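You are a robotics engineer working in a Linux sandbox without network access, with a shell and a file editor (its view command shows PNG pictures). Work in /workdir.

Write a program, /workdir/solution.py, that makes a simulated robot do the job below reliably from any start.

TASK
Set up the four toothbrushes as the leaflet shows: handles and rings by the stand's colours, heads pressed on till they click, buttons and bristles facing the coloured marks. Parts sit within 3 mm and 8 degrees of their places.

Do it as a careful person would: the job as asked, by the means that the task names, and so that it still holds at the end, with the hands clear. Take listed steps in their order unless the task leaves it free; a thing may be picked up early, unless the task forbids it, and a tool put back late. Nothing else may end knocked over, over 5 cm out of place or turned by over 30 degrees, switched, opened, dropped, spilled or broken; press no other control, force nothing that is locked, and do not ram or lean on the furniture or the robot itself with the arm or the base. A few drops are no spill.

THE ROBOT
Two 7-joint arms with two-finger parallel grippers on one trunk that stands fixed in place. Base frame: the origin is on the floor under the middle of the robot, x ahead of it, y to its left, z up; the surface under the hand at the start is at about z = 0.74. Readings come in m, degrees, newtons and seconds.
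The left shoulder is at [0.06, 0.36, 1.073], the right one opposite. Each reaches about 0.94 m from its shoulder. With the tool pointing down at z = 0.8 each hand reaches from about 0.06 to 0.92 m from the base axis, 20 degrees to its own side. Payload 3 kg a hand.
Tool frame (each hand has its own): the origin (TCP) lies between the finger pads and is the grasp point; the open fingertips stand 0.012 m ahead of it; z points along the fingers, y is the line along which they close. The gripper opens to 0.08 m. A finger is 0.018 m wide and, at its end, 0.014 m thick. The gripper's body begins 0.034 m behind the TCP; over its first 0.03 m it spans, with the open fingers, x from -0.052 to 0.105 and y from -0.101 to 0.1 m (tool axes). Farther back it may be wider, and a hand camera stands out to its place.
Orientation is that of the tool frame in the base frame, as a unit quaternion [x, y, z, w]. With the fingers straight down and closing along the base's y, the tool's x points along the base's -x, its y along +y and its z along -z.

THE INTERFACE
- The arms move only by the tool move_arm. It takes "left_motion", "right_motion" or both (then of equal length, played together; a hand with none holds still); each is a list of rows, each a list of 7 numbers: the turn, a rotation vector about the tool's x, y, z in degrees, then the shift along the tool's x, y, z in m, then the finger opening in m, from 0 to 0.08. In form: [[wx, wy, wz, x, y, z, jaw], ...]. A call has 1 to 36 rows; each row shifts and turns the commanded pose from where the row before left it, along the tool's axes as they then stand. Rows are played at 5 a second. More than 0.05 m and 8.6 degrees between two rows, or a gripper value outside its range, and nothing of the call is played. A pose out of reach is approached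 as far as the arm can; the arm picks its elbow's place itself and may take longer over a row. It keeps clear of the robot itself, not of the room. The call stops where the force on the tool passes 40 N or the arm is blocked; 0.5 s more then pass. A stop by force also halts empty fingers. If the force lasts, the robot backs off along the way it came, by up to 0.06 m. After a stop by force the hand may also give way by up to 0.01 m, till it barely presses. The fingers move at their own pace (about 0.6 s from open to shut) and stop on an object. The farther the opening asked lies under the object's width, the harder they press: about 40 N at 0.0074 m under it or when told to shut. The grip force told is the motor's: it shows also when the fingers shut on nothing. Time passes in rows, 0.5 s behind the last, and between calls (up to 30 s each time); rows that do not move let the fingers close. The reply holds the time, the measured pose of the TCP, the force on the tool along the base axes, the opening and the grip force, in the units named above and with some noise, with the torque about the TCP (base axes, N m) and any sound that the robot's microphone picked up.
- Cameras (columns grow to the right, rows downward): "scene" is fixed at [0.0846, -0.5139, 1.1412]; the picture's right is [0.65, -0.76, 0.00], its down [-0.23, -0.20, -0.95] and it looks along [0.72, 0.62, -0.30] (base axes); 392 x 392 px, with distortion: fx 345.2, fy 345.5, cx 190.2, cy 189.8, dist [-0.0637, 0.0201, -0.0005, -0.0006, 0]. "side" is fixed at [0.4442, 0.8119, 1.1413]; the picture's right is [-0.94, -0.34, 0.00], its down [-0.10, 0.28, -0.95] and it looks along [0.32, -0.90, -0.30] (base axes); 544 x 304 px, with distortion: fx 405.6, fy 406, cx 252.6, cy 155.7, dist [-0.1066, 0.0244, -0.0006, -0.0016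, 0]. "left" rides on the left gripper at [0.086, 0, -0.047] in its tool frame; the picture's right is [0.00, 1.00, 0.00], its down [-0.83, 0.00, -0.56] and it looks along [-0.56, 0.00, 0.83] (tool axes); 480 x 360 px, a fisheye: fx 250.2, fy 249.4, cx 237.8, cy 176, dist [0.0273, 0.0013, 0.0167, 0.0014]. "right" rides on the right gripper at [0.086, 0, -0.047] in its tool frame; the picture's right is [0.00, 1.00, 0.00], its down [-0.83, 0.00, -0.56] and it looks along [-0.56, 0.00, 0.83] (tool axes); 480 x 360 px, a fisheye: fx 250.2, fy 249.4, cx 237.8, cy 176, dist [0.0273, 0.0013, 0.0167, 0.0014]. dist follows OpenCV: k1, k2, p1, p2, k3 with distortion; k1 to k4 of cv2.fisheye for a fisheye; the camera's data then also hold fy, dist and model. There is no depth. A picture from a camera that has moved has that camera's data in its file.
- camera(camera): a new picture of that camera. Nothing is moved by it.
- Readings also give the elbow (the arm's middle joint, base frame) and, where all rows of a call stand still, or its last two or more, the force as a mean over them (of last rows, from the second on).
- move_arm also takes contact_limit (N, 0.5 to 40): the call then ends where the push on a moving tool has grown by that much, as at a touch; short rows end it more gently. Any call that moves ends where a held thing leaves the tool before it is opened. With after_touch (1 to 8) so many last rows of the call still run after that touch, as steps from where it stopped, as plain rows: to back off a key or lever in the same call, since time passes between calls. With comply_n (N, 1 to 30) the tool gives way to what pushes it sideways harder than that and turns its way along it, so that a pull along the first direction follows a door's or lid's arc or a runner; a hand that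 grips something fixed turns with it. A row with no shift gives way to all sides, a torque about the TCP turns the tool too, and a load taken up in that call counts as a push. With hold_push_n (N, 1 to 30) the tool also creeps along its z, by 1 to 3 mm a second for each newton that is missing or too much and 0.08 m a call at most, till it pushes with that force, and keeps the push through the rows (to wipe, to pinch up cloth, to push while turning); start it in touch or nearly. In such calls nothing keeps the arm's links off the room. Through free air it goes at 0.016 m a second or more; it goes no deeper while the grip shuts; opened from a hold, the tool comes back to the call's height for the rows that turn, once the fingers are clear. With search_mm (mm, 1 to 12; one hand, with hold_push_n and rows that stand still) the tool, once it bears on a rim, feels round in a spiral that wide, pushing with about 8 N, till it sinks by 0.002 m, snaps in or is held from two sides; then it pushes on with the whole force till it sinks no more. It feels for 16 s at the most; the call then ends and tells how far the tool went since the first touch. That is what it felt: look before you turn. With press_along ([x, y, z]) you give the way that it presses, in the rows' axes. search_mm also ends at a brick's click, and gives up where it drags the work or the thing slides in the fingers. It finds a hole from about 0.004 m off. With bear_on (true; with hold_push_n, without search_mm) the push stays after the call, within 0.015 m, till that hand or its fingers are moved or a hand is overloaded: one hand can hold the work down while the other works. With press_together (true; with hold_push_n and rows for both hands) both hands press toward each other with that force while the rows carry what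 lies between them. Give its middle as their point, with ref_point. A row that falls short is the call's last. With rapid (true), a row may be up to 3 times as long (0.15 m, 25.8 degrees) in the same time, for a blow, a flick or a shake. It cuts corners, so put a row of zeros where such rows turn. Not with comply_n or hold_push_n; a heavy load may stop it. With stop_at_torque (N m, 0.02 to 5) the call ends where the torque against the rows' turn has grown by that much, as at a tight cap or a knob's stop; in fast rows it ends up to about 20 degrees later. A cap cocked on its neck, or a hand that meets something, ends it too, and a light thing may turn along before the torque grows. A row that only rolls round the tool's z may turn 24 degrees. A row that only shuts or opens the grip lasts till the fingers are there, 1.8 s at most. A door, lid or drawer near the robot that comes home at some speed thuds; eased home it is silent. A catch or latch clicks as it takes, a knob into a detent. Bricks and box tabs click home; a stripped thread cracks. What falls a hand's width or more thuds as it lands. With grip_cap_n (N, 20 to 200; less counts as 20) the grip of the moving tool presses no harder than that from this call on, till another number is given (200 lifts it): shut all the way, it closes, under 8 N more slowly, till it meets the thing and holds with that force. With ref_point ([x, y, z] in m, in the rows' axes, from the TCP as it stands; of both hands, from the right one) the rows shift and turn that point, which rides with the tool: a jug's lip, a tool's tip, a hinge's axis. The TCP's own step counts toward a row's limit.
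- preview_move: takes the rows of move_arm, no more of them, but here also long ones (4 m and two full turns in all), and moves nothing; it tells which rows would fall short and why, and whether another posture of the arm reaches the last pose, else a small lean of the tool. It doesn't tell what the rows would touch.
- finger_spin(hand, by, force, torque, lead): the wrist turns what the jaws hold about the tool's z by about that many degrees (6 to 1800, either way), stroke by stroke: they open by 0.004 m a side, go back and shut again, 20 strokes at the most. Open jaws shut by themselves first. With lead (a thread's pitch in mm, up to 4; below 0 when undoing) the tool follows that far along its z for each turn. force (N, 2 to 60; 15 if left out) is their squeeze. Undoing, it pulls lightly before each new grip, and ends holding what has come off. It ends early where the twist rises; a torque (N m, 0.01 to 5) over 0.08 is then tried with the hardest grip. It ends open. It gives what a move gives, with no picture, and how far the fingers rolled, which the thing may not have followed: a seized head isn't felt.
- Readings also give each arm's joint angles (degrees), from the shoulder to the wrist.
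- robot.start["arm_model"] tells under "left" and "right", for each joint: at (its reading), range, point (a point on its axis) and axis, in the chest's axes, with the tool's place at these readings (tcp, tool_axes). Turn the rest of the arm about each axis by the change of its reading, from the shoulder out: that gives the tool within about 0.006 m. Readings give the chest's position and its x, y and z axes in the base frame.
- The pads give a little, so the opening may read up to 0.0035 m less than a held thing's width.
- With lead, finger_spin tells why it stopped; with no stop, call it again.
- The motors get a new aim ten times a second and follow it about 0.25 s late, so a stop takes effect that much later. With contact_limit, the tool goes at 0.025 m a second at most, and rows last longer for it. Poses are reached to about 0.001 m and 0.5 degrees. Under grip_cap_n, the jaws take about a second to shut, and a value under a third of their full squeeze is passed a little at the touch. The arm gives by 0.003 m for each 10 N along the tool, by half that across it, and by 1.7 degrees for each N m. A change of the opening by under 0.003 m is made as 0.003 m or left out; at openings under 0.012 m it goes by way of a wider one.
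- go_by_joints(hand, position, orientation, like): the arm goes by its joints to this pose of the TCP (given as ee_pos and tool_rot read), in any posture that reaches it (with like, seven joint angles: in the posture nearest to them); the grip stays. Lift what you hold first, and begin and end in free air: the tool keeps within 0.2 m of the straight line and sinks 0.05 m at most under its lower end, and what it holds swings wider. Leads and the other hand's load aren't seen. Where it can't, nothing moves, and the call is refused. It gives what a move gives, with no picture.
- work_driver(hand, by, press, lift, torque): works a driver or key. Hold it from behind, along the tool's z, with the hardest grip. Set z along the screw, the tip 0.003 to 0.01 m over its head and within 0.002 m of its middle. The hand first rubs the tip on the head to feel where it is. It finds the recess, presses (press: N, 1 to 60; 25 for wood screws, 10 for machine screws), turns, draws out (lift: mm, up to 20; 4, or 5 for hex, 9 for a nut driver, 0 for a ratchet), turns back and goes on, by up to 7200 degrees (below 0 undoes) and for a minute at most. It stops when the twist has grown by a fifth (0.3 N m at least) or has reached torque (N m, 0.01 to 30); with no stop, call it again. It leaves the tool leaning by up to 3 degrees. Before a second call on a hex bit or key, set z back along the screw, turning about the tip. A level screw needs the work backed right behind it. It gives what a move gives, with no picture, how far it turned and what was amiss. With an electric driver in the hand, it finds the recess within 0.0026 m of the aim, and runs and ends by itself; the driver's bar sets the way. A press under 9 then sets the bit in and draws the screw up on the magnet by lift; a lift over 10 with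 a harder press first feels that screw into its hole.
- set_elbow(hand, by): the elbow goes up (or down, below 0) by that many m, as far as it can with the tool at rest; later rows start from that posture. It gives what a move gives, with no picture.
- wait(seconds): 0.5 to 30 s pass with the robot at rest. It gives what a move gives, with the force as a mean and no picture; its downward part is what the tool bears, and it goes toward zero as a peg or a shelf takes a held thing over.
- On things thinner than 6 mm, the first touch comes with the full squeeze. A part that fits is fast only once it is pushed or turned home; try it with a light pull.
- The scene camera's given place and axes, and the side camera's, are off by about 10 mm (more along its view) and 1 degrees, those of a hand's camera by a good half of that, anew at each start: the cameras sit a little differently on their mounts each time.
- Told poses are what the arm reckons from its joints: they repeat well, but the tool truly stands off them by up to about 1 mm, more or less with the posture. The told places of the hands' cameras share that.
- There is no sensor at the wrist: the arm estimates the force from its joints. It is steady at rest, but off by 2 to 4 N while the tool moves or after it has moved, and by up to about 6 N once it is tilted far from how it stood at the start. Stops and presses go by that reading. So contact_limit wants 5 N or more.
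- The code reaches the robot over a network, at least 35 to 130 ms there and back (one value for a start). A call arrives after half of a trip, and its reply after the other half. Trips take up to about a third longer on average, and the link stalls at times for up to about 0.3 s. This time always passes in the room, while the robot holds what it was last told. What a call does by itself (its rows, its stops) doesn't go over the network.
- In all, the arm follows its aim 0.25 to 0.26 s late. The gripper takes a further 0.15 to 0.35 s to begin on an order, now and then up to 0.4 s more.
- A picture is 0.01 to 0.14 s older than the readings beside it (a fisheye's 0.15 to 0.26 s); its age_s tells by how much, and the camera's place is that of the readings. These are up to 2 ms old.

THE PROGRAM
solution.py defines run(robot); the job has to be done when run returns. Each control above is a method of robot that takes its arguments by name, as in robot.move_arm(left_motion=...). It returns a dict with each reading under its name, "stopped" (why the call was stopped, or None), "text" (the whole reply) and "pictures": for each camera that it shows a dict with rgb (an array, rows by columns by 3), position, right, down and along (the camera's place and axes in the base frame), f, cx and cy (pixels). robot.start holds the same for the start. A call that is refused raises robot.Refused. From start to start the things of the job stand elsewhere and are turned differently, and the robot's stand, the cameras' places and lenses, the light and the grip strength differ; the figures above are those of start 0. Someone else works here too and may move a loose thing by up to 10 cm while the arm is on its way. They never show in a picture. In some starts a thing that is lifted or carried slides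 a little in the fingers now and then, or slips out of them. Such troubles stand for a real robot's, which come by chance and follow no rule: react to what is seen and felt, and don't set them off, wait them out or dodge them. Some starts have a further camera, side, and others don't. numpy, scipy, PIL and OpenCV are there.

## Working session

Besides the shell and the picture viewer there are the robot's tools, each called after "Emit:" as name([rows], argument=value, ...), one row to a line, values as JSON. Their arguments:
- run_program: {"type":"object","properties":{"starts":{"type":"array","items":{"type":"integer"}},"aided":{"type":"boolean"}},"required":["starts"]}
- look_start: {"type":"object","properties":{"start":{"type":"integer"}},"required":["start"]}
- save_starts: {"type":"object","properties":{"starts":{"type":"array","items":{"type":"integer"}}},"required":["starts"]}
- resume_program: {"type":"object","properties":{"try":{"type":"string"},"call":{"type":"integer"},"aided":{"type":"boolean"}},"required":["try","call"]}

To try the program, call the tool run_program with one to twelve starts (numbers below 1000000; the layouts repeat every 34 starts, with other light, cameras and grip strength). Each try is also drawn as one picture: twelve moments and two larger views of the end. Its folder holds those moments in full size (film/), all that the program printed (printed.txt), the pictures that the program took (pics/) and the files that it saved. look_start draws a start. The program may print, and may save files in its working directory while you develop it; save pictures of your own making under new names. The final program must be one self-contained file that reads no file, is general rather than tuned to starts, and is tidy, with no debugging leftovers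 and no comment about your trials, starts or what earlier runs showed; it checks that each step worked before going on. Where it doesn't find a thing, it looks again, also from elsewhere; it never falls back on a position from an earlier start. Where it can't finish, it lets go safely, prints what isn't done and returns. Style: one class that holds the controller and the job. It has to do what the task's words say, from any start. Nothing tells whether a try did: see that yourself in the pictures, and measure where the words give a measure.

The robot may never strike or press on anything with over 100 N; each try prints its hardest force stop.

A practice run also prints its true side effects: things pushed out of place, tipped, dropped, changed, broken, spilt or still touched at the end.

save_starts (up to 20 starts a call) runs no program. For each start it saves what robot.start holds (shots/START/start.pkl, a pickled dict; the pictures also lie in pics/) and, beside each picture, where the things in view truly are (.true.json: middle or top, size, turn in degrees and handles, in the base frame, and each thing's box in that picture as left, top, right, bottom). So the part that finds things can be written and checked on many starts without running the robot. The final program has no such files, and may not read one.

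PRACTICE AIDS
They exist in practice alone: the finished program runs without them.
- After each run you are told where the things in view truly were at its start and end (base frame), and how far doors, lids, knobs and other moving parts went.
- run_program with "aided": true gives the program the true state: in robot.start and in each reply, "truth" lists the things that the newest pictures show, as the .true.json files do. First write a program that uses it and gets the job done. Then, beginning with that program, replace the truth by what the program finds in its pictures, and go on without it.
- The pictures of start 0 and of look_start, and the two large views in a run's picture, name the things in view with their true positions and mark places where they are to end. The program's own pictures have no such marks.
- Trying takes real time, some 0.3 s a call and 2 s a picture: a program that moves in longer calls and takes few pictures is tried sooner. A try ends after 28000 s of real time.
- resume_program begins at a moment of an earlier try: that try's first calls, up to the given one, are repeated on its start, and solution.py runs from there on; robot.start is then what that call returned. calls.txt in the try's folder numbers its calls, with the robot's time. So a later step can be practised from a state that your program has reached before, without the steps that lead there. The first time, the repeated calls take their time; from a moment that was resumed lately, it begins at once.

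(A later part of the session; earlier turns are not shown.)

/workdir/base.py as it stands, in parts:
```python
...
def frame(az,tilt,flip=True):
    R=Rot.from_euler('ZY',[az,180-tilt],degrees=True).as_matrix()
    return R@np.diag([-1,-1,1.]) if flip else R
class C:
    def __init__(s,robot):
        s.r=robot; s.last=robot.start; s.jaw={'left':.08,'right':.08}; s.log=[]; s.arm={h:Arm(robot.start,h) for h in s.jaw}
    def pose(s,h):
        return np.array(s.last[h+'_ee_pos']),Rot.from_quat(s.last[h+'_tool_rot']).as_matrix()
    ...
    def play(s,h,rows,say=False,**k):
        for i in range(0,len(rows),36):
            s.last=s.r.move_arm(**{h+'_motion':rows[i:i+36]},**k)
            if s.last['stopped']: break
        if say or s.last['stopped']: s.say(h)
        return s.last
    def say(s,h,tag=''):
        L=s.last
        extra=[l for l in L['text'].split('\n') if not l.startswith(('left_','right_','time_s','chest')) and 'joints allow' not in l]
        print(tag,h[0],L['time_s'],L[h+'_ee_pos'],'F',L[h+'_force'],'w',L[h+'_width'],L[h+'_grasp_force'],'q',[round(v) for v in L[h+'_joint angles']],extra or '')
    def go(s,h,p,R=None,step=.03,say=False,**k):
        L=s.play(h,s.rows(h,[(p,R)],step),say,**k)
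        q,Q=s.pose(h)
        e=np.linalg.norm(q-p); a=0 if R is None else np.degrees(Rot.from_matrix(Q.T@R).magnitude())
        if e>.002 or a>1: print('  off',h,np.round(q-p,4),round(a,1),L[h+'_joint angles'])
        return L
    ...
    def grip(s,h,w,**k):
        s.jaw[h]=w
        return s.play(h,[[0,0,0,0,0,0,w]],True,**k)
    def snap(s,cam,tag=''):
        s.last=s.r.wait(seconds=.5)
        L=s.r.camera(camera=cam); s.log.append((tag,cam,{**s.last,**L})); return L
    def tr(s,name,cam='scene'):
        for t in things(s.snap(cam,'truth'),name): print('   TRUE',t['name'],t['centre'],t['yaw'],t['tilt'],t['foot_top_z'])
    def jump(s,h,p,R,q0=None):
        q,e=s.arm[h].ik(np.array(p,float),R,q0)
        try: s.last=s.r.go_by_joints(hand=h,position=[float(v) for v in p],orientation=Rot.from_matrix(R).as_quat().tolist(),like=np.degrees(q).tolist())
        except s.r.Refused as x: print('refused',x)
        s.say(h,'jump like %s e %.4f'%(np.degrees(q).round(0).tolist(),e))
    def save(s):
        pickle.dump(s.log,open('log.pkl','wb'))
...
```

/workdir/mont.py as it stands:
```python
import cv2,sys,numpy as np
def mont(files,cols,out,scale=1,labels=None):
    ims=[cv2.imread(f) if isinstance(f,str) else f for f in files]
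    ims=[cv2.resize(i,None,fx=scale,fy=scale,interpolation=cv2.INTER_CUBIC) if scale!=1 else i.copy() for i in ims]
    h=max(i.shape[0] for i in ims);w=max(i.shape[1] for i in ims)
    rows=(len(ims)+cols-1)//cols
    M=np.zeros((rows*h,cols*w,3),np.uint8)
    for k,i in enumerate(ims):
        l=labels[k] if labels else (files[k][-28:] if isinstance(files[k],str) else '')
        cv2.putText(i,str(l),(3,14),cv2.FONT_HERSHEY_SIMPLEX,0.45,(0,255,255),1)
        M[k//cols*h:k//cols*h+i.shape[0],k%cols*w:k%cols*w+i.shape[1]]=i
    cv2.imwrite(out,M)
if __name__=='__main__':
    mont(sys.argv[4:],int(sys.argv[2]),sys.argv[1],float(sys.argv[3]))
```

View /workdir/v/a.png

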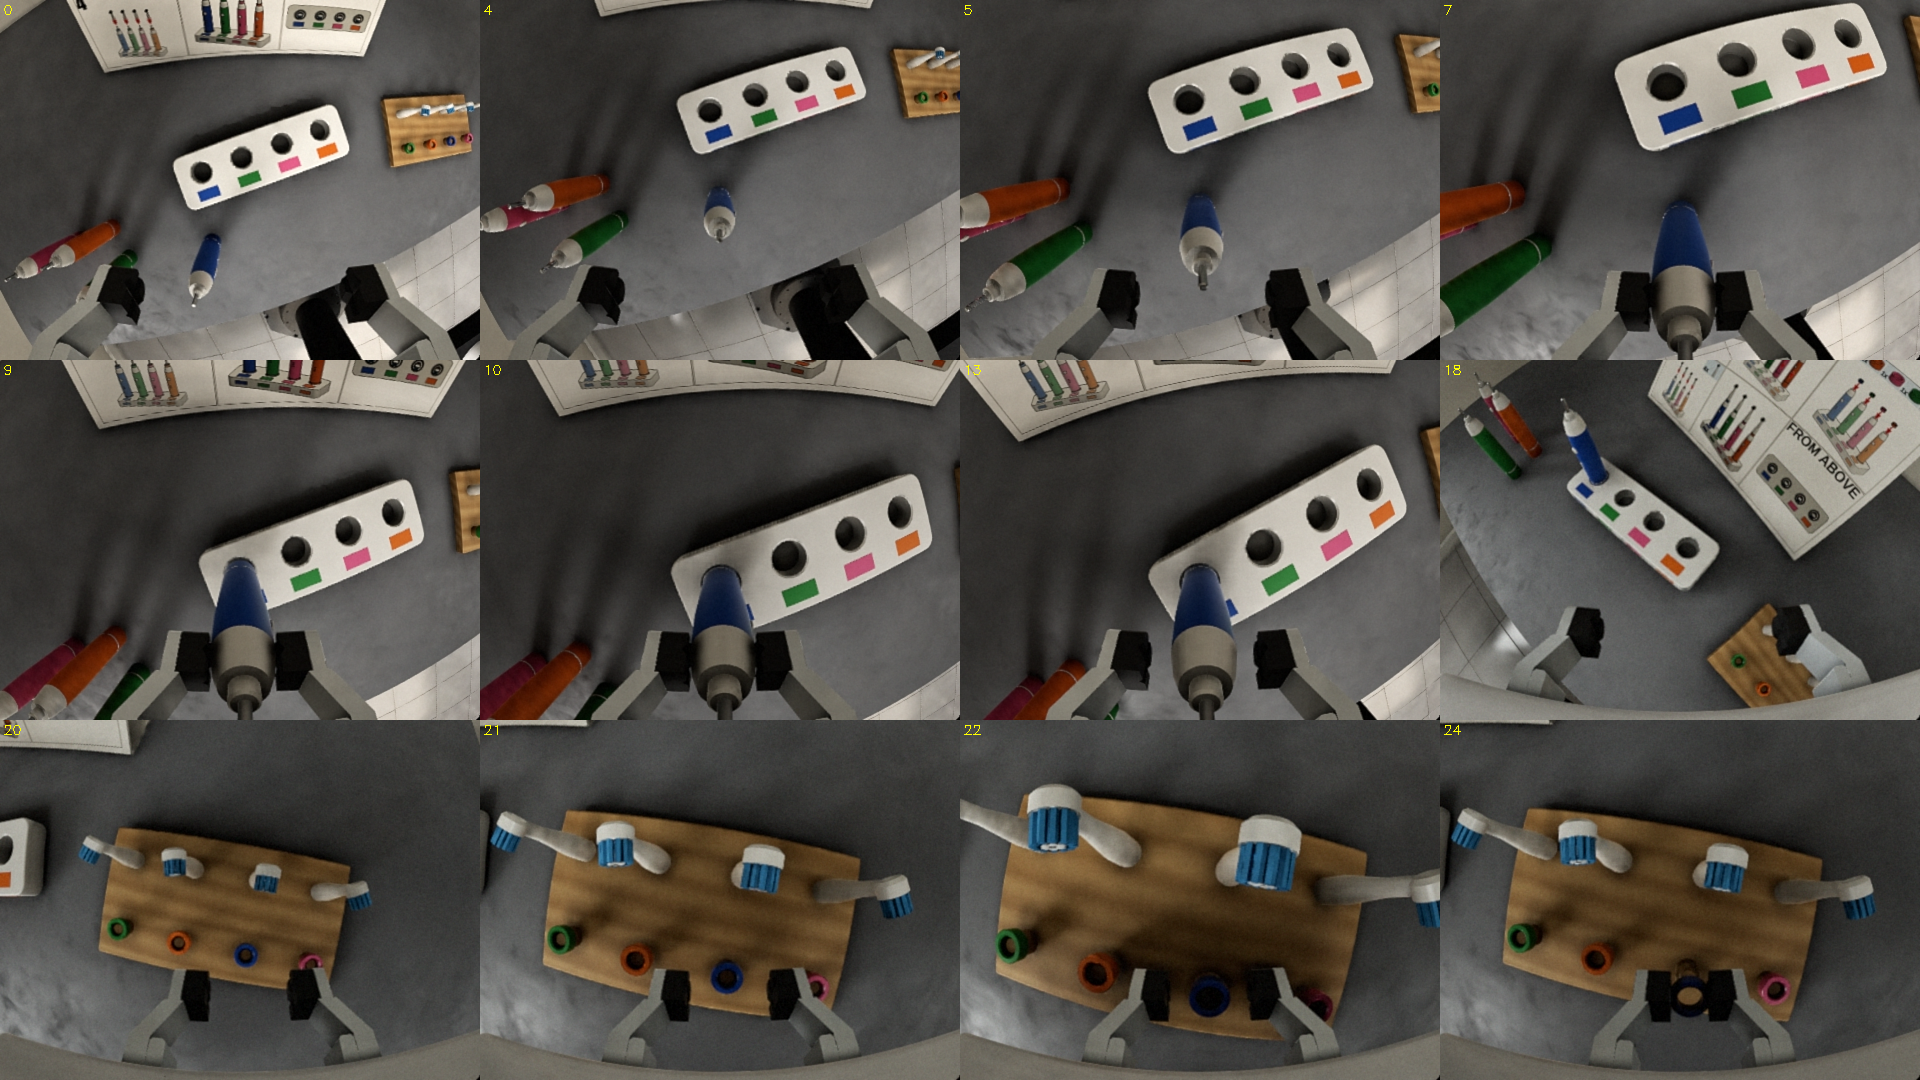

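```bash
cd /workdir; tail -4 runs/004_start0/calls.txt; sed -i "s#s.arm={h:Arm(robot.start,h)#s.arm={h:Arm(robot.start if 'arm_model' in robot.start else pickle.load(open('/workdir/shots/0/start.pkl','rb')),h)#" base.py; sed -i "s#l for l in L\['text'\]#l[:150] for l in L['text']#" base.py
cat > e3.py <<'E'
def run(robot):
    c=C(robot); V=np.array; print(list(robot.start)); c.last=robot.wait(seconds=.5)
    h='right'; c.jaw[h]=.012; c.jaw['left']=.04
    W=V([.786,.137,0]); Z=V([0,0,1.]); R=frame(30,35)
    c.go(h,W+Z*.94,R,say=True);c.tr('blue',h)
    c.go(h,W+Z*.92,R,say=True,contact_limit=6);c.tr('blue',h)
    c.go(h,W+Z*.895,R,say=True,contact_limit=6);c.tr('blue',h)
    c.grip(h,.03);c.tr('blue',h)
    c.go(h,W+Z*.98,R,say=True);c.tr('blue',h)
    G=V([.7513,-.2852,0]);R=frame(20,35)
    c.jump(h,G+Z*.95,R);c.snap(h)
    c.go(h,G+Z*.86,R,say=True);c.tr('brush head',h)
    c.go(h,G+Z*.795,R,say=True,contact_limit=6);c.snap(h)
    c.grip(h,0.0);c.snap(h)
    c.go(h,G+Z*.85,R,say=True);c.tr('brush head',h)
    c.go(h,G+Z*1.02,R,say=True)
    R=frame(30,35)
    c.go(h,W+Z*1.0,R,say=True);c.snap(h)
    c.go(h,W+Z*.97,R,say=True);c.tr('brush head',h)
    c.jump('left',[.68,.25,.95],frame(-45,60));c.snap('left')
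    c.save()
E
cat base.py kin.py e3.py > solution.py
```

```text
89 90.3 s move_arm
90 94.0 s move_arm
91 95.0 s wait
92 95.1 s camera
```

Emit:
resume_program(try="004_start0", call=92, aided=true)

```text
start 0: the program ran to its end; ended at 135 s after 41 calls; force stops 0; side effects: tb head is still touched; picture: runs/005_start0/film.png
truly, at the start (base frame, m): blue toothbrush handle middle [0.681, 0.164, 0.828], turned -33.0 degrees; blue marker ring middle [0.695, -0.275, 0.768], turned -100.0 degrees; green toothbrush handle middle [0.697, 0.306, 0.828], turned -131.0 degrees; green marker ring middle [0.713, -0.177, 0.768], turned -100.0 degrees; pink toothbrush handle middle [0.753, 0.385, 0.828], turned -74.0 degrees; pink marker ring middle [0.686, -0.324, 0.768], turned -100.0 degrees; orange toothbrush handle middle [0.754, 0.312, 0.828], turned -130.0 degrees; orange marker ring middle [0.704, -0.226, 0.768], turned -100.0 degrees; brush head middle [0.767, -0.186, 0.79], turned -120.0 degrees; brush head middle [0.758, -0.236, 0.79], turned -85.0 degrees; brush head middle [0.749, -0.285, 0.79], turned -100.0 degrees; brush head middle [0.74, -0.335, 0.79], turned -70.0 degrees; brush head board middle [0.727, -0.255, 0.754], turned -100.0 degrees; toothbrush charging stand middle [0.778, 0.05, 0.755], turned -90.0 degrees
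truly, at the end (base frame, m): blue toothbrush handle middle [0.785, 0.136, 0.836], turned -90.0 degrees; blue marker ring middle [0.785, 0.136, 0.9], turned -63.0 degrees; green toothbrush handle middle [0.677, 0.213, 0.754], turned 168.0 degrees; green marker ring middle [0.713, -0.177, 0.768], turned -100.0 degrees; pink toothbrush handle middle [0.753, 0.385, 0.828], turned -74.0 degrees; pink marker ring middle [0.686, -0.324, 0.768], turned -100.0 degrees; orange toothbrush handle middle [0.754, 0.312, 0.828], turned -130.0 degrees; orange marker ring middle [0.704, -0.226, 0.768], turned -100.0 degrees; brush head middle [0.767, -0.186, 0.79], turned -120.0 degrees; brush head middle [0.758, -0.236, 0.79], turned -85.0 degrees; brush head middle [0.783, 0.136, 0.954], turned -88.0 degrees; brush head middle [0.74, -0.335, 0.79], turned -69.0 degrees; toothbrush charging stand middle [0.778, 0.05, 0.755], turned -90.0 degrees; leaflet middle [1.028, 0.008, 0.873], turned -106.0 degrees
0.0302 0.1 q [36, 55, -2, 60, -3, 30, -173] 
   TRUE blue toothbrush handle [0.786, 0.136, 0.836] -90.0 0 [0.748, 0.923]
   TRUE blue marker ring [0.785, 0.136, 0.9] -74.0 0 [0.896, 0.904]
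jump like [-19.0, 27.0, 25.0, 118.0, -3.0, 4.0, -197.0] e 0.0000 r 110.6 [0.751, -0.2849, 0.9498] F [-1.7, -0.6, -2.2] w 0.0302 0.1 q [-20, 28, 27, 118, -5, 4, -195] 
 r 112.8 [0.7516, -0.2851, 0.8611] F [-0.4, -1.4, -1.5] w 0.0302 0.1 q [-16, 38, 19, 115, -18, -4, -185] 
   TRUE brush head [0.767, -0.186, 0.79] -120.0 0 [0.754, 0.826]
   TRUE brush head [0.758, -0.236, 0.79] -85.0 0 [0.754, 0.826]
   TRUE brush head [0.749, -0.285, 0.79] -100.0 0 [0.754, 0.826]
   TRUE brush head [0.74, -0.335, 0.79] -70.0 0 [0.754, 0.826]
   TRUE brush head board [0.727, -0.255, 0.754] -100.0 0 [0.74, 0.768]
 r 117.1 [0.7528, -0.2864, 0.8065] F [-1.9, -1.2, -3.0] w 0.0302 0.0 q [-12, 45, 15, 112, -20, -9, -184] ["stopped in row 3 (right hand): the force on the tool changed by as much as was asked; the commanded pose now lies on the row's line, as far along as t"]
  off right [ 0.0015 -0.0012  0.0115] 0.3 [-11.7, 45.3, 14.6, 111.8, -19.8, -9.3, -183.8]
 r 119.4 [0.7521, -0.2858, 0.8067] F [-1.7, -0.9, -2.2] w 0.008 39.8 q [-12, 45, 15, 112, -20, -9, -184] 
 r 121.4 [0.7506, -0.285, 0.8497] F [-1.3, -0.8, -3.7] w 0.008 39.6 q [-15, 40, 18, 114, -21, -6, -182] 
   TRUE brush head [0.767, -0.186, 0.79] -120.0 0 [0.754, 0.826]
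   TRUE brush head [0.758, -0.236, 0.79] -85.0 0 [0.754, 0.826]
   TRUE brush head [0.747, -0.285, 0.834] -99.0 1 [0.797, 0.87]
   TRUE brush head [0.74, -0.335, 0.79] -69.0 0 [0.754, 0.826]
   TRUE brush head board [0.727, -0.256, 0.754] -100.0 0 [0.74, 0.768]
 r 124.3 [0.7522, -0.2858, 1.02] F [-0.9, -0.6, -3.0] w 0.008 40.4 q [-33, 23, 39, 116, -13, 14, -188] 
 r 127.8 [0.7833, 0.1376, 1.0008] F [-1.4, -1.6, -2.3] w 0.008 39.6 q [22, 55, 22, 60, -31, 34, -160] 
  off right [-0.0027  0.0006  0.0008] 0.4 [21.8, 55.2, 21.7, 59.5, -31.2, 34.2, -160.3]
 r 129.9 [0.7869, 0.1371, 0.9707] F [-1.9, -1.0, -0.2] w 0.008 40.2 q [22, 58, 21, 58, -32, 33, -160] 
   TRUE brush head [0.767, -0.186, 0.79] -120.0 0 [0.754, 0.826]
   TRUE brush head [0.758, -0.236, 0.79] -85.0 0 [0.754, 0.826]
   TRUE brush head [0.783, 0.136, 0.954] -88.0 1 [0.918, 0.991]
   TRUE brush head [0.74, -0.335, 0.79] -69.0 0 [0.754, 0.826]
jump like [-61.0, 54.0, 61.0, 130.0, -44.0, -14.0, -205.0] e 0.0001 l 133.5 [0.6799, 0.25, 0.95] F [1.4, -0.7, -2.6] w 0.0403 0.1 q [-60, 53, 58, 128, -56, -15, -194]
```

```bash
cd /workdir; head -16 runs/005_start0/printed.txt | cut -c1-250; python3 - <<'E'
import pickle,glob
from mont import mont
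L=pickle.load(open('runs/005_start0/log.pkl','rb'))
print(len(L))
I=[l['pictures'][c]['rgb'][...,::-1] for t,c,l in L]
k=[0,1,2,3,4,6,7,8,9,10,11,12]
mont([I[i] for i in k],4,'v/a.png',1,labels=k)
E
```

```text
['stopped', 'text', 'time_s', 'left_ee_pos', 'left_tool_rot', 'left_force', 'left_wrist_torque', 'left_width', 'left_grasp_force', 'left_joint angles', 'left_elbow', 'right_ee_pos', 'right_tool_rot', 'right_force', 'right_wrist_torque', 'right_width'
 r 97.0 [0.7858, 0.1376, 0.9396] F [-0.2, 0.3, -0.9] w 0.0163 23.5 q [35, 58, -1, 60, -4, 27, -172] 
   TRUE blue toothbrush handle [0.786, 0.136, 0.836] -90.0 0 [0.748, 0.923]
   TRUE blue marker ring [0.786, 0.138, 0.935] -71.0 0 [0.931, 0.939]
 r 99.5 [0.7861, 0.1372, 0.9211] F [-1.2, -0.5, -1.9] w 0.0163 23.4 q [36, 60, -2, 60, -2, 26, -173] 
   TRUE blue toothbrush handle [0.786, 0.136, 0.836] -90.0 0 [0.748, 0.923]
   TRUE blue marker ring [0.786, 0.137, 0.916] -71.0 0 [0.912, 0.92]
 r 102.0 [0.7862, 0.1371, 0.9115] F [-2.6, -0.8, -0.6] w 0.0163 22.8 q [36, 61, -2, 59, -2, 25, -173] ["stopped in row 1 (right hand): the force on the tool changed by as much as was asked; the commanded pose now lies on the row's line, as far along 
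  off right [0.0002 0.0001 0.0165] 0.4 [35.9, 61.1, -2.3, 59.1, -1.9, 25.1, -173.0]
   TRUE blue toothbrush handle [0.786, 0.136, 0.836] -91.0 0 [0.748, 0.923]
   TRUE blue marker ring [0.786, 0.137, 0.907] -71.0 0 [0.903, 0.911]
 r 104.4 [0.7862, 0.1371, 0.9115] F [-2.6, -0.5, -1.4] w 0.0302 0.0 q [36, 61, -2, 59, -2, 25, -173] 
   TRUE blue toothbrush handle [0.786, 0.136, 0.836] -90.0 0 [0.748, 0.923]
   TRUE blue marker ring [0.785, 0.136, 0.9] -74.0 0 [0.896, 0.904]
 r 106.9 [0.7855, 0.1367, 0.9797] F [-0.7, -2.3, -3.0] w 0.0302 0.1 q [36, 55, -2, 60, -3, 30, -173] 
   TRUE blue toothbrush handle [0.786, 0.136, 0.836] -90.0 0 [0.748, 0.923]
13
```

View /workdir/v/a.png

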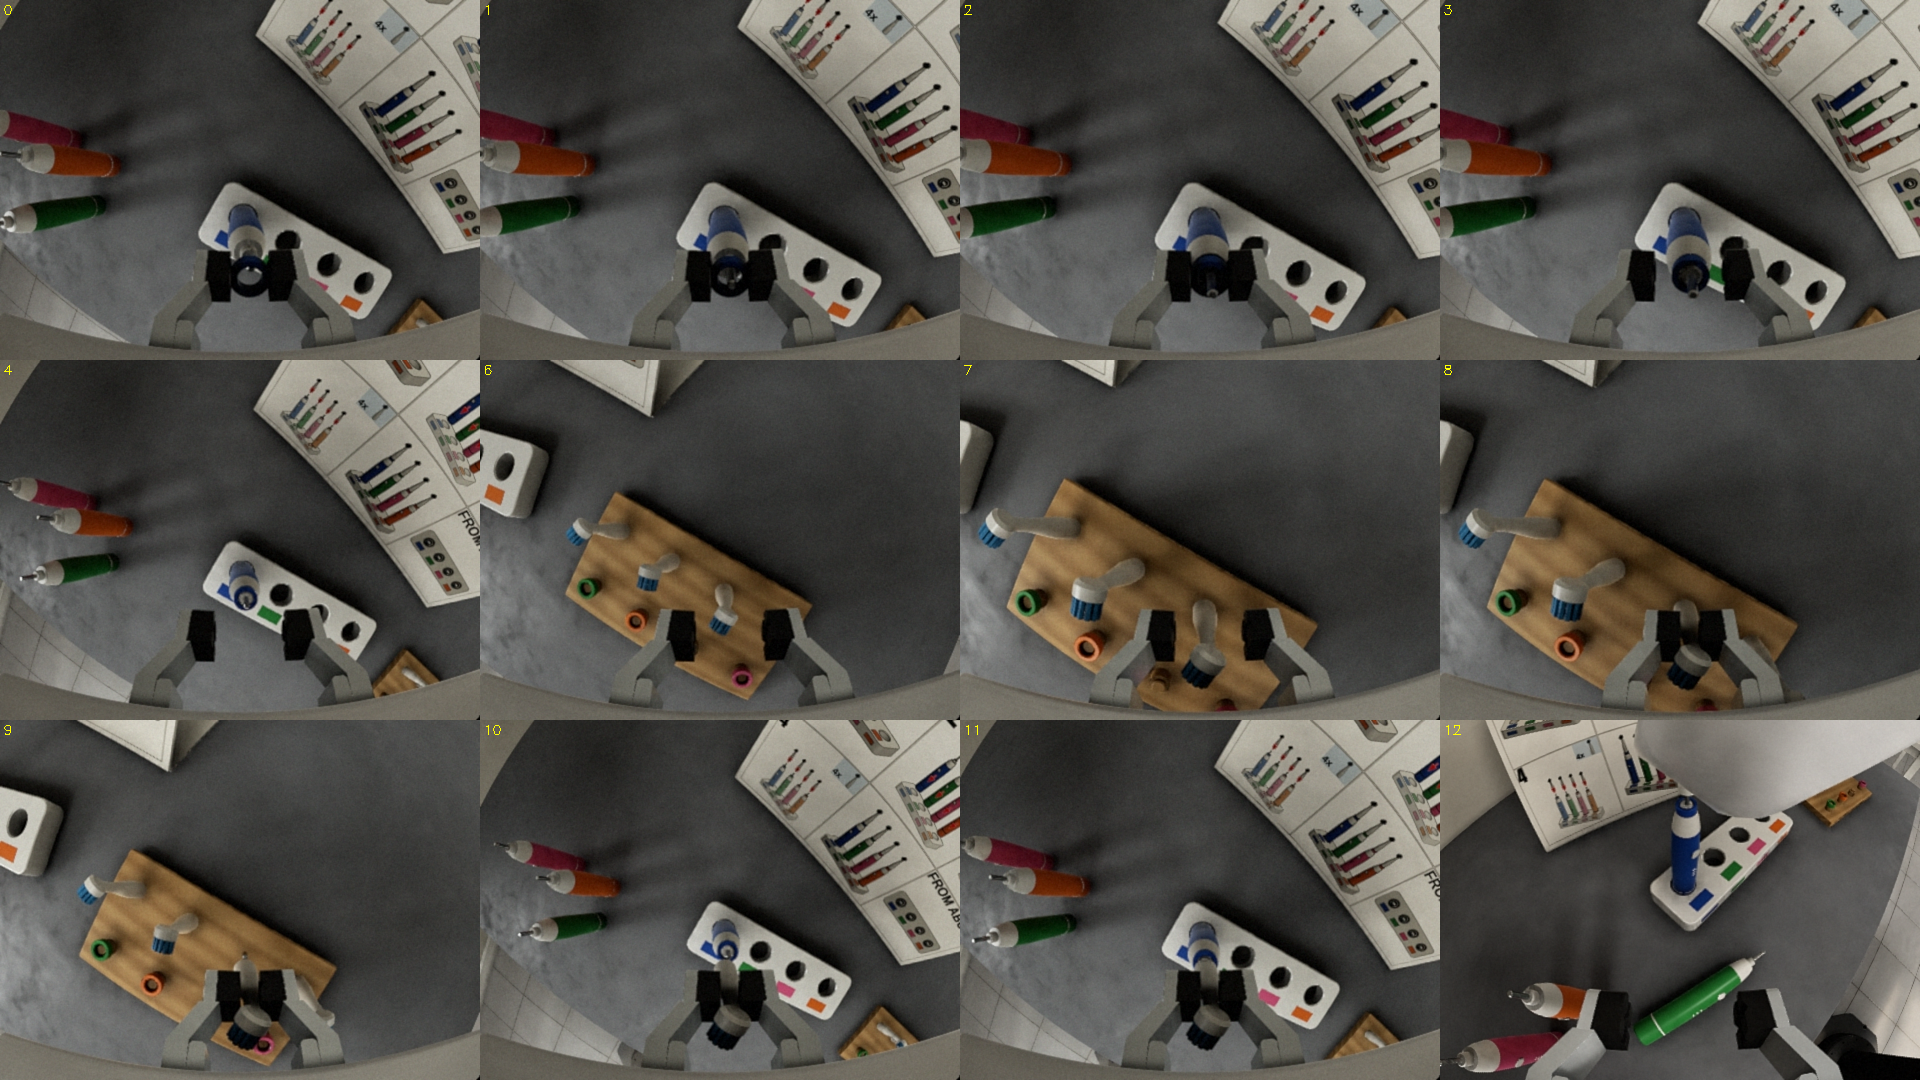

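```bash
cd /workdir; tail -6 runs/005_start0/calls.txt
cat > e3.py <<'E'
def run(robot):
    c=C(robot); V=np.array; c.last=robot.wait(seconds=.5)
    h='right'; c.jaw[h]=.0; c.jaw['left']=.04
    W=V([.786,.137,0]); Z=V([0,0,1.]); R=frame(30,35)
    p,R=c.pose(h)
    for k in range(12):
        c.play(h,[[0,0,0,*(R.T@[0,0,-.002]).tolist(),0]]*1+[[0]*7]*2,True)
        L=c.snap(h)
        print('   ',c.last[h+'_wrist_torque'],[(t['centre'],t['yaw'],t['tilt'],t['foot_top_z']) for t in L['truth'] if t['centre'][1]>.1 and t['centre'][1]<.15])
        if c.last[h+'_force'][2]>36: break
    c.grip(h,.03);c.go(h,W+Z*1.02,R,say=True)
    L=c.snap(h);print('   ',[(t['centre'],t['yaw'],t['tilt'],t['foot_top_z']) for t in L['truth'] if t['centre'][1]>.1 and t['centre'][1]<.15])
    c.save()
E
cat base.py kin.py e3.py > solution.py
```

```text
128 129.9 s move_arm
129 130.9 s wait
130 131.0 s camera
131 133.5 s go_by_joints
132 134.6 s wait
133 134.6 s camera
```

Emit:
resume_program(try="005_start0", call=130, aided=true)

```text
start 0: the program ran to its end; ended at 163 s after 41 calls; force stops 0; side effects: none; picture: runs/006_start0/film.png
truly, at the start (base frame, m): blue toothbrush handle middle [0.681, 0.164, 0.828], turned -33.0 degrees; blue marker ring middle [0.695, -0.275, 0.768], turned -100.0 degrees; green toothbrush handle middle [0.697, 0.306, 0.828], turned -131.0 degrees; green marker ring middle [0.713, -0.177, 0.768], turned -100.0 degrees; pink toothbrush handle middle [0.753, 0.385, 0.828], turned -74.0 degrees; pink marker ring middle [0.686, -0.324, 0.768], turned -100.0 degrees; orange toothbrush handle middle [0.754, 0.312, 0.828], turned -130.0 degrees; orange marker ring middle [0.704, -0.226, 0.768], turned -100.0 degrees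; brush head middle [0.767, -0.186, 0.79], turned -120.0 degrees; brush head middle [0.758, -0.236, 0.79], turned -85.0 degrees; brush head middle [0.749, -0.285, 0.79], turned -100.0 degrees; brush head middle [0.74, -0.335, 0.79], turned -70.0 degrees; brush head board middle [0.727, -0.255, 0.754], turned -100.0 degrees; toothbrush charging stand middle [0.778, 0.05, 0.755], turned -90.0 degrees
truly, at the end (base frame, m): blue toothbrush handle middle [0.786, 0.136, 0.836], turned -90.0 degrees; blue marker ring middle [0.785, 0.136, 0.9], turned -74.0 degrees; green toothbrush handle middle [0.697, 0.306, 0.828], turned -131.0 degrees; green marker ring middle [0.713, -0.177, 0.768], turned -100.0 degrees; pink toothbrush handle middle [0.753, 0.385, 0.828], turned -74.0 degrees; pink marker ring middle [0.686, -0.324, 0.768], turned -100.0 degrees; orange toothbrush handle middle [0.754, 0.312, 0.828], turned -130.0 degrees; orange marker ring middle [0.704, -0.226, 0.768], turned -100.0 degrees; brush head middle [0.767, -0.186, 0.79], turned -120.0 degrees; brush head middle [0.758, -0.236, 0.79], turned -85.0 degrees; brush head middle [0.784, 0.136, 0.94], turned -88.0 degrees; brush head middle [0.74, -0.335, 0.79], turned -69.0 degrees; toothbrush charging stand middle [0.778, 0.05, 0.755], turned -90.0 degrees; leaflet middle [1.028, 0.008, 0.873], turned -106.0 degrees
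.785, 0.136, 0.9], -74.0, 0, [0.896, 0.904]), ([0.783, 0.136, 0.947], -88.0, 1, [0.91, 0.983])]
 r 144.5 [0.7867, 0.137, 0.9627] F [-2.6, -1.7, 5.9] w 0.008 40.3 q [22, 59, 21, 58, -32, 32, -160] 
    [0.0, -0.24, 0.03] [([0.786, 0.136, 0.835], -90.0, 0, [0.748, 0.923]), ([0.785, 0.136, 0.9], -74.0, 0, [0.896, 0.904]), ([0.784, 0.136, 0.946], -88.0, 1, [0.91, 0.983])]
 r 146.8 [0.7864, 0.1369, 0.9622] F [-2.4, -1.9, 6.6] w 0.008 40.3 q [22, 59, 21, 58, -32, 32, -160] 
    [-0.03, -0.39, 0.07] [([0.786, 0.136, 0.835], -90.0, 0, [0.748, 0.923]), ([0.785, 0.136, 0.9], -74.0, 0, [0.896, 0.904]), ([0.783, 0.136, 0.946], -88.0, 1, [0.909, 0.982])]
 r 149.0 [0.7859, 0.1366, 0.9618] F [-1.7, -1.2, 7.5] w 0.008 39.9 q [22, 59, 21, 59, -33, 31, -160] 
    [0.08, -0.39, 0.09] [([0.785, 0.136, 0.835], -90.0, 0, [0.748, 0.923]), ([0.785, 0.136, 0.9], -74.0, 0, [0.896, 0.904]), ([0.783, 0.136, 0.945], -88.0, 1, [0.909, 0.982])]
 r 151.3 [0.7864, 0.1368, 0.9614] F [-2.2, -1.5, 8.9] w 0.008 39.2 q [22, 59, 21, 59, -33, 31, -160] 
    [-0.05, -0.36, 0.02] [([0.786, 0.136, 0.835], -90.0, 0, [0.748, 0.923]), ([0.785, 0.136, 0.9], -74.0, 0, [0.896, 0.904]), ([0.783, 0.136, 0.945], -88.0, 1, [0.908, 0.981])]
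 r 153.5 [0.7862, 0.1365, 0.9609] F [-2.0, -1.1, 11.5] w 0.008 39.7 q [22, 59, 21, 59, -33, 31, -159] 
    [0.01, -0.35, 0.06] [([0.785, 0.136, 0.835], -90.0, 0, [0.748, 0.923]), ([0.785, 0.136, 0.9], -74.0, 0, [0.896, 0.904]), ([0.783, 0.136, 0.944], -88.0, 1, [0.908, 0.981])]
 r 155.8 [0.7863, 0.1366, 0.9582] F [-2.5, -1.2, 12.3] w 0.008 39.4 q [22, 59, 21, 59, -33, 31, -160] 
    [0.0, -0.41, 0.05] [([0.785, 0.136, 0.835], -90.0, 0, [0.748, 0.923]), ([0.785, 0.136, 0.9], -74.0, 0, [0.896, 0.904]), ([0.783, 0.136, 0.942], -88.0, 1, [0.905, 0.978])]
 r 158.1 [0.7865, 0.1367, 0.9566] F [-3.3, -1.2, 13.4] w 0.008 40.0 q [22, 59, 21, 59, -33, 31, -160] ['heard: snap']
    [-0.1, -0.31, 0.11] [([0.786, 0.136, 0.835], -90.0, 0, [0.748, 0.923]), ([0.785, 0.136, 0.9], -74.0, 0, [0.896, 0.904]), ([0.783, 0.136, 0.94], -88.0, 1, [0.904, 0.977])]
 r 160.8 [0.7872, 0.137, 0.9562] F [-3.1, -1.5, -1.6] w 0.03 0.0 q [22, 59, 21, 58, -33, 31, -160] 
 r 162.0 [0.785, 0.1363, 1.0102] F [-1.9, -1.6, -3.0] w 0.03 0.0 q [22, 55, 23, 58, -31, 36, -161] 
  off right [-0.001  -0.0007 -0.0098] 0.4 [21.5, 55.3, 22.7, 57.9, -31.2, 36.5, -161.2]
    [([0.786, 0.136, 0.836], -90.0, 0, [0.748, 0.923]), ([0.785, 0.136, 0.9], -74.0, 0, [0.896, 0.904]), ([0.784, 0.136, 0.94], -88.0, 1, [0.904, 0.977])]
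```

```bash
cd /workdir; cat runs/006_start0/printed.txt | cut -c1-250
```

```text
 r 133.2 [0.7859, 0.1365, 0.9696] F [-1.6, -1.6, 1.4] w 0.008 40.1 q [22, 58, 21, 59, -32, 32, -160] 
    [0.05, -0.2, 0.04] [([0.785, 0.136, 0.836], -90.0, 0, [0.748, 0.923]), ([0.785, 0.136, 0.9], -74.0, 0, [0.896, 0.904]), ([0.783, 0.136, 0.953], -88.0, 1, [0.916, 0.989])]
 r 135.5 [0.7861, 0.1367, 0.9686] F [-1.8, -1.9, 2.6] w 0.008 39.9 q [22, 58, 21, 59, -32, 32, -160] 
    [0.05, -0.41, 0.11] [([0.785, 0.136, 0.836], -90.0, 0, [0.748, 0.923]), ([0.785, 0.136, 0.9], -74.0, 0, [0.896, 0.904]), ([0.783, 0.136, 0.952], -88.0, 1, [0.916, 0.989])]
 r 137.7 [0.7864, 0.1366, 0.968] F [-1.9, -1.6, 4.6] w 0.008 40.3 q [22, 58, 21, 58, -32, 32, -160] 
    [0.02, -0.39, 0.04] [([0.786, 0.136, 0.835], -90.0, 0, [0.748, 0.923]), ([0.785, 0.136, 0.9], -74.0, 0, [0.896, 0.904]), ([0.783, 0.136, 0.951], -88.0, 1, [0.915, 0.988])]
 r 140.0 [0.7865, 0.1368, 0.9651] F [-2.7, -1.6, 3.6] w 0.008 39.9 q [22, 59, 21, 58, -32, 32, -160] 
    [0.08, -0.33, 0.08] [([0.786, 0.136, 0.835], -90.0, 0, [0.748, 0.923]), ([0.785, 0.136, 0.9], -74.0, 0, [0.896, 0.904]), ([0.783, 0.136, 0.949], -88.0, 1, [0.912, 0.985])]
 r 142.2 [0.7866, 0.137, 0.9631] F [-2.5, -1.6, 3.9] w 0.008 40.0 q [22, 59, 21, 58, -32, 32, -160] 
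    [0.04, -0.26, 0.04] [([0.786, 0.136, 0.835], -90.0, 0, [0.748, 0.923]), ([0.785, 0.136, 0.9], -74.0, 0, [0.896, 0.904]), ([0.783, 0.136, 0.947], -88.0, 1, [0.91, 0.983])]
 r 144.5 [0.7867, 0.137, 0.9627] F [-2.6, -1.7, 5.9] w 0.008 40.3 q [22, 59, 21, 58, -32, 32, -160] 
    [0.0, -0.24, 0.03] [([0.786, 0.136, 0.835], -90.0, 0, [0.748, 0.923]), ([0.785, 0.136, 0.9], -74.0, 0, [0.896, 0.904]), ([0.784, 0.136, 0.946], -88.0, 1, [0.91, 0.983])]
 r 146.8 [0.7864, 0.1369, 0.9622] F [-2.4, -1.9, 6.6] w 0.008 40.3 q [22, 59, 21, 58, -32, 32, -160] 
    [-0.03, -0.39, 0.07] [([0.786, 0.136, 0.835], -90.0, 0, [0.748, 0.923]), ([0.785, 0.136, 0.9], -74.0, 0, [0.896, 0.904]), ([0.783, 0.136, 0.946], -88.0, 1, [0.909, 0.982])]
 r 149.0 [0.7859, 0.1366, 0.9618] F [-1.7, -1.2, 7.5] w 0.008 39.9 q [22, 59, 21, 59, -33, 31, -160] 
    [0.08, -0.39, 0.09] [([0.785, 0.136, 0.835], -90.0, 0, [0.748, 0.923]), ([0.785, 0.136, 0.9], -74.0, 0, [0.896, 0.904]), ([0.783, 0.136, 0.945], -88.0, 1, [0.909, 0.982])]
 r 151.3 [0.7864, 0.1368, 0.9614] F [-2.2, -1.5, 8.9] w 0.008 39.2 q [22, 59, 21, 59, -33, 31, -160] 
    [-0.05, -0.36, 0.02] [([0.786, 0.136, 0.835], -90.0, 0, [0.748, 0.923]), ([0.785, 0.136, 0.9], -74.0, 0, [0.896, 0.904]), ([0.783, 0.136, 0.945], -88.0, 1, [0.908, 0.981])]
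 r 153.5 [0.7862, 0.1365, 0.9609] F [-2.0, -1.1, 11.5] w 0.008 39.7 q [22, 59, 21, 59, -33, 31, -159] 
    [0.01, -0.35, 0.06] [([0.785, 0.136, 0.835], -90.0, 0, [0.748, 0.923]), ([0.785, 0.136, 0.9], -74.0, 0, [0.896, 0.904]), ([0.783, 0.136, 0.944], -88.0, 1, [0.908, 0.981])]
 r 155.8 [0.7863, 0.1366, 0.9582] F [-2.5, -1.2, 12.3] w 0.008 39.4 q [22, 59, 21, 59, -33, 31, -160] 
    [0.0, -0.41, 0.05] [([0.785, 0.136, 0.835], -90.0, 0, [0.748, 0.923]), ([0.785, 0.136, 0.9], -74.0, 0, [0.896, 0.904]), ([0.783, 0.136, 0.942], -88.0, 1, [0.905, 0.978])]
 r 158.1 [0.7865, 0.1367, 0.9566] F [-3.3, -1.2, 13.4] w 0.008 40.0 q [22, 59, 21, 59, -33, 31, -160] ['heard: snap']
    [-0.1, -0.31, 0.11] [([0.786, 0.136, 0.835], -90.0, 0, [0.748, 0.923]), ([0.785, 0.136, 0.9], -74.0, 0, [0.896, 0.904]), ([0.783, 0.136, 0.94], -88.0, 1, [0.904, 0.977])]
 r 160.8 [0.7872, 0.137, 0.9562] F [-3.1, -1.5, -1.6] w 0.03 0.0 q [22, 59, 21, 58, -33, 31, -160] 
 r 162.0 [0.785, 0.1363, 1.0102] F [-1.9, -1.6, -3.0] w 0.03 0.0 q [22, 55, 23, 58, -31, 36, -161] 
  off right [-0.001  -0.0007 -0.0098] 0.4 [21.5, 55.3, 22.7, 57.9, -31.2, 36.5, -161.2]
    [([0.786, 0.136, 0.836], -90.0, 0, [0.748, 0.923]), ([0.785, 0.136, 0.9], -74.0, 0, [0.896, 0.904]), ([0.784, 0.136, 0.94], -88.0, 1, [0.904, 0.977])]
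```

```bash
cd /workdir; cat > e3.py <<'E'
def run(robot):
    c=C(robot); V=np.array
    def show(L): print({k:v for k,v in L.items() if not k.startswith(('left_','right_','chest','text','pictures','truth'))}); print([l for l in L['text'].split('\n') if not l.startswith(('left_','right_','time_s','chest'))])
    c.go('left',[.5,.27,1.15]);c.go('right',[.6,-.3,1.15])
    c.jump('left',[.55,.12,1.15],frame(0,0));show(c.last)
    R=frame(90,56,False)
    c.jump('right',[.52,-.12,1.25],R);c.snap('right')
    c.jump('left',[.55,.12,1.15],frame(90,0));c.snap('right')
    c.grip('left',.02);c.snap('right')
    c.jump('left',[.55,.12,1.15],frame(-90,0,False));c.snap('right')
    c.jump('left',[.55,.12,1.15],frame(90,0,False));c.snap('right')
    c.jump('left',[.55,.15,1.15],frame(0,35));c.snap('right')
    c.jump('right',[.6,-.3,1.0],frame(0,35))
    c.grip('right',0);c.snap('right')
    p,R=c.pose('right')
    show(robot.preview_move(right_motion=[[0,0,0,*(R.T@[0,0,-.1]).tolist(),0],[0,0,0,*(R.T@[.2,0,0]).tolist(),0]]))
    show(robot.preview_move(right_motion=[[0,0,0,*(R.T@[0,0,-.1]).tolist(),0],[0,0,0,*(R.T@[.5,0,0]).tolist(),0]]))
    show(robot.preview_move(right_motion=[[0,0,0,*(R.T@[0,0,-.1]).tolist(),0],[0,0,90,0,0,0,0]]))
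    c.go('right',[.62,-.4,.78],R,say=True)
    show(c.go('right',[.62,-.4,.74],R,contact_limit=6))
    c.play('right',[[0]*7]*3,True)
    c.play('right',[[0,0,0,*(R.T@[0,0,.02]).tolist(),0]],True)
    c.go('right',[.62,-.4,.76],R,say=True)
    show(c.play('right',[[0]*7]*10,True,hold_push_n=10,press_along=(R.T@[0,0,-1]).tolist()))
    c.play('right',[[0]*7]*3,True)
    c.play('right',[[0,0,0,*(R.T@[0,0,.02]).tolist(),0]],True)
    c.go('right',[.62,-.4,1.0],R,say=True)
    show(c.go('right',[1.0,-.4,1.0],R))
    c.play('right',[[0,0,0,*(R.T@[-.03,0,0]).tolist(),0]],True)
    c.save()
E
cat base.py kin.py e3.py > solution.py
```

```text
(no output)
```

Emit:
run_program(starts=[0])

```text
start 0: the program ran to its end; ended at 53 s after 39 calls; force stops 0; side effects: none; picture: runs/007_start0/film.png
truly, at the start (base frame, m): blue toothbrush handle middle [0.681, 0.164, 0.828], turned -33.0 degrees; blue marker ring middle [0.695, -0.275, 0.768], turned -100.0 degrees; green toothbrush handle middle [0.697, 0.306, 0.828], turned -131.0 degrees; green marker ring middle [0.713, -0.177, 0.768], turned -100.0 degrees; pink toothbrush handle middle [0.753, 0.385, 0.828], turned -74.0 degrees; pink marker ring middle [0.686, -0.324, 0.768], turned -100.0 degrees; orange toothbrush handle middle [0.754, 0.312, 0.828], turned -130.0 degrees; orange marker ring middle [0.704, -0.226, 0.768], turned -100.0 degrees; brush head middle [0.767, -0.186, 0.79], turned -120.0 degrees; brush head middle [0.758, -0.236, 0.79], turned -85.0 degrees; brush head middle [0.749, -0.285, 0.79], turned -100.0 degrees; brush head middle [0.74, -0.335, 0.79], turned -70.0 degrees; brush head board middle [0.727, -0.255, 0.754], turned -100.0 degrees; toothbrush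 charging stand middle [0.778, 0.05, 0.755], turned -90.0 degrees
truly, at the end (base frame, m): blue toothbrush handle middle [0.681, 0.164, 0.828], turned -33.0 degrees; blue marker ring middle [0.695, -0.275, 0.768], turned -100.0 degrees; green toothbrush handle middle [0.697, 0.306, 0.828], turned -131.0 degrees; green marker ring middle [0.713, -0.177, 0.768], turned -100.0 degrees; pink toothbrush handle middle [0.753, 0.385, 0.828], turned -74.0 degrees; pink marker ring middle [0.686, -0.324, 0.768], turned -100.0 degrees; orange toothbrush handle middle [0.754, 0.312, 0.828], turned -130.0 degrees; orange marker ring middle [0.704, -0.226, 0.768], turned -100.0 degrees; brush head middle [0.767, -0.186, 0.79], turned -120.0 degrees; brush head middle [0.758, -0.236, 0.79], turned -85.0 degrees; brush head middle [0.749, -0.285, 0.79], turned -100.0 degrees; brush head middle [0.74, -0.335, 0.79], turned -70.0 degrees; brush head board middle [0.727, -0.255, 0.754], turned -100.0 degrees
-38, 42, 27, 117, -151, 11, -53] ["stopped in row 2 (right hand): the force on the tool changed by as much as was asked; the commanded pose now lies on the row's line, as far along as t"]
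  off right [-0.0001 -0.0004  0.0152] 0.2 [-38.1, 42.5, 27.2, 116.8, -150.6, 10.7, -53.2]
{'stopped': "stopped in row 2 (right hand): the force on the tool changed by as much as was asked; the commanded pose now lies on the row's line, as far along as the tool got", 'time_s': 41.5, "right joints allow a turn about the tool's z of": [240.0, -170.0], 'stopped in row 2 (right hand)': "the force on the tool changed by as much as was asked; the commanded pose now lies on the row's line, as far along as the tool got"}
["right joints allow a turn about the tool's z of: [240.0, -170.0]", "stopped in row 2 (right hand): the force on the tool changed by as much as was asked; the commanded pose now lies on the row's line, as far along as the tool got"]
 r 42.6 [0.62, -0.4002, 0.7552] F [-1.1, -1.4, -1.3] w 0.0 30.4 q [-38, 42, 27, 117, -151, 11, -53] 
 r 43.4 [0.6196, -0.4003, 0.775] F [-1.0, -1.1, -3.0] w 0.0 30.8 q [-38, 39, 27, 118, -149, 9, -54] 
 r 44.1 [0.6202, -0.4003, 0.76] F [-1.0, 0.0, -1.3] w 0.0 30.8 q [-37, 42, 26, 117, -149, 10, -54] 
 r 46.7 [0.6199, -0.4004, 0.7554] F [-3.1, -1.9, 11.1] w 0.0 31.5 q [-37, 42, 27, 117, -150, 10, -54] 
{'stopped': None, 'time_s': 46.7, "right joints allow a turn about the tool's z of": [240.0, -170.0]}
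["right joints allow a turn about the tool's z of: [240.0, -170.0]"]
 r 47.8 [0.6199, -0.4004, 0.7554] F [-3.3, -1.8, 11.7] w 0.0 30.9 q [-38, 42, 27, 117, -150, 10, -54] 
 r 48.6 [0.6196, -0.4006, 0.7703] F [-1.2, -1.7, -3.5] w 0.0 31.0 q [-37, 40, 26, 118, -148, 9, -54] 
 r 50.7 [0.6195, -0.3987, 1.0011] F [-1.2, -1.7, -2.0] w 0.0 31.4 q [25, 14, -40, 115, -139, -24, -45] 
  off right [-0.2604  0.0004 -0.0013] 0.4 [1.7, 34.6, -10.7, 78.4, -163.5, -33.1, -16.5]
{'stopped': None, 'time_s': 52.4, 'right hand out of reach, approached as far as the arm can': 'row 5 (row 5: joint 5, 6 at its end (1 is at the shoulder); short by 0.027 m and 0.0 degrees)', "right joints allow a turn about the tool's z of": [140.0, -190.0]}
['right hand out of reach, approached as far as the arm can: row 5 (row 5: joint 5, 6 at its end (1 is at the shoulder); short by 0.027 m and 0.0 degrees)', "right joints allow a turn about the tool's z of: [140.0, -190.0]"]
 r 53.1 [0.7092, -0.399, 0.9976] F [-1.2, -2.9, -1.1] w 0.0 30.9 q [4, 28, -14, 89, -159, -29, -22]
```

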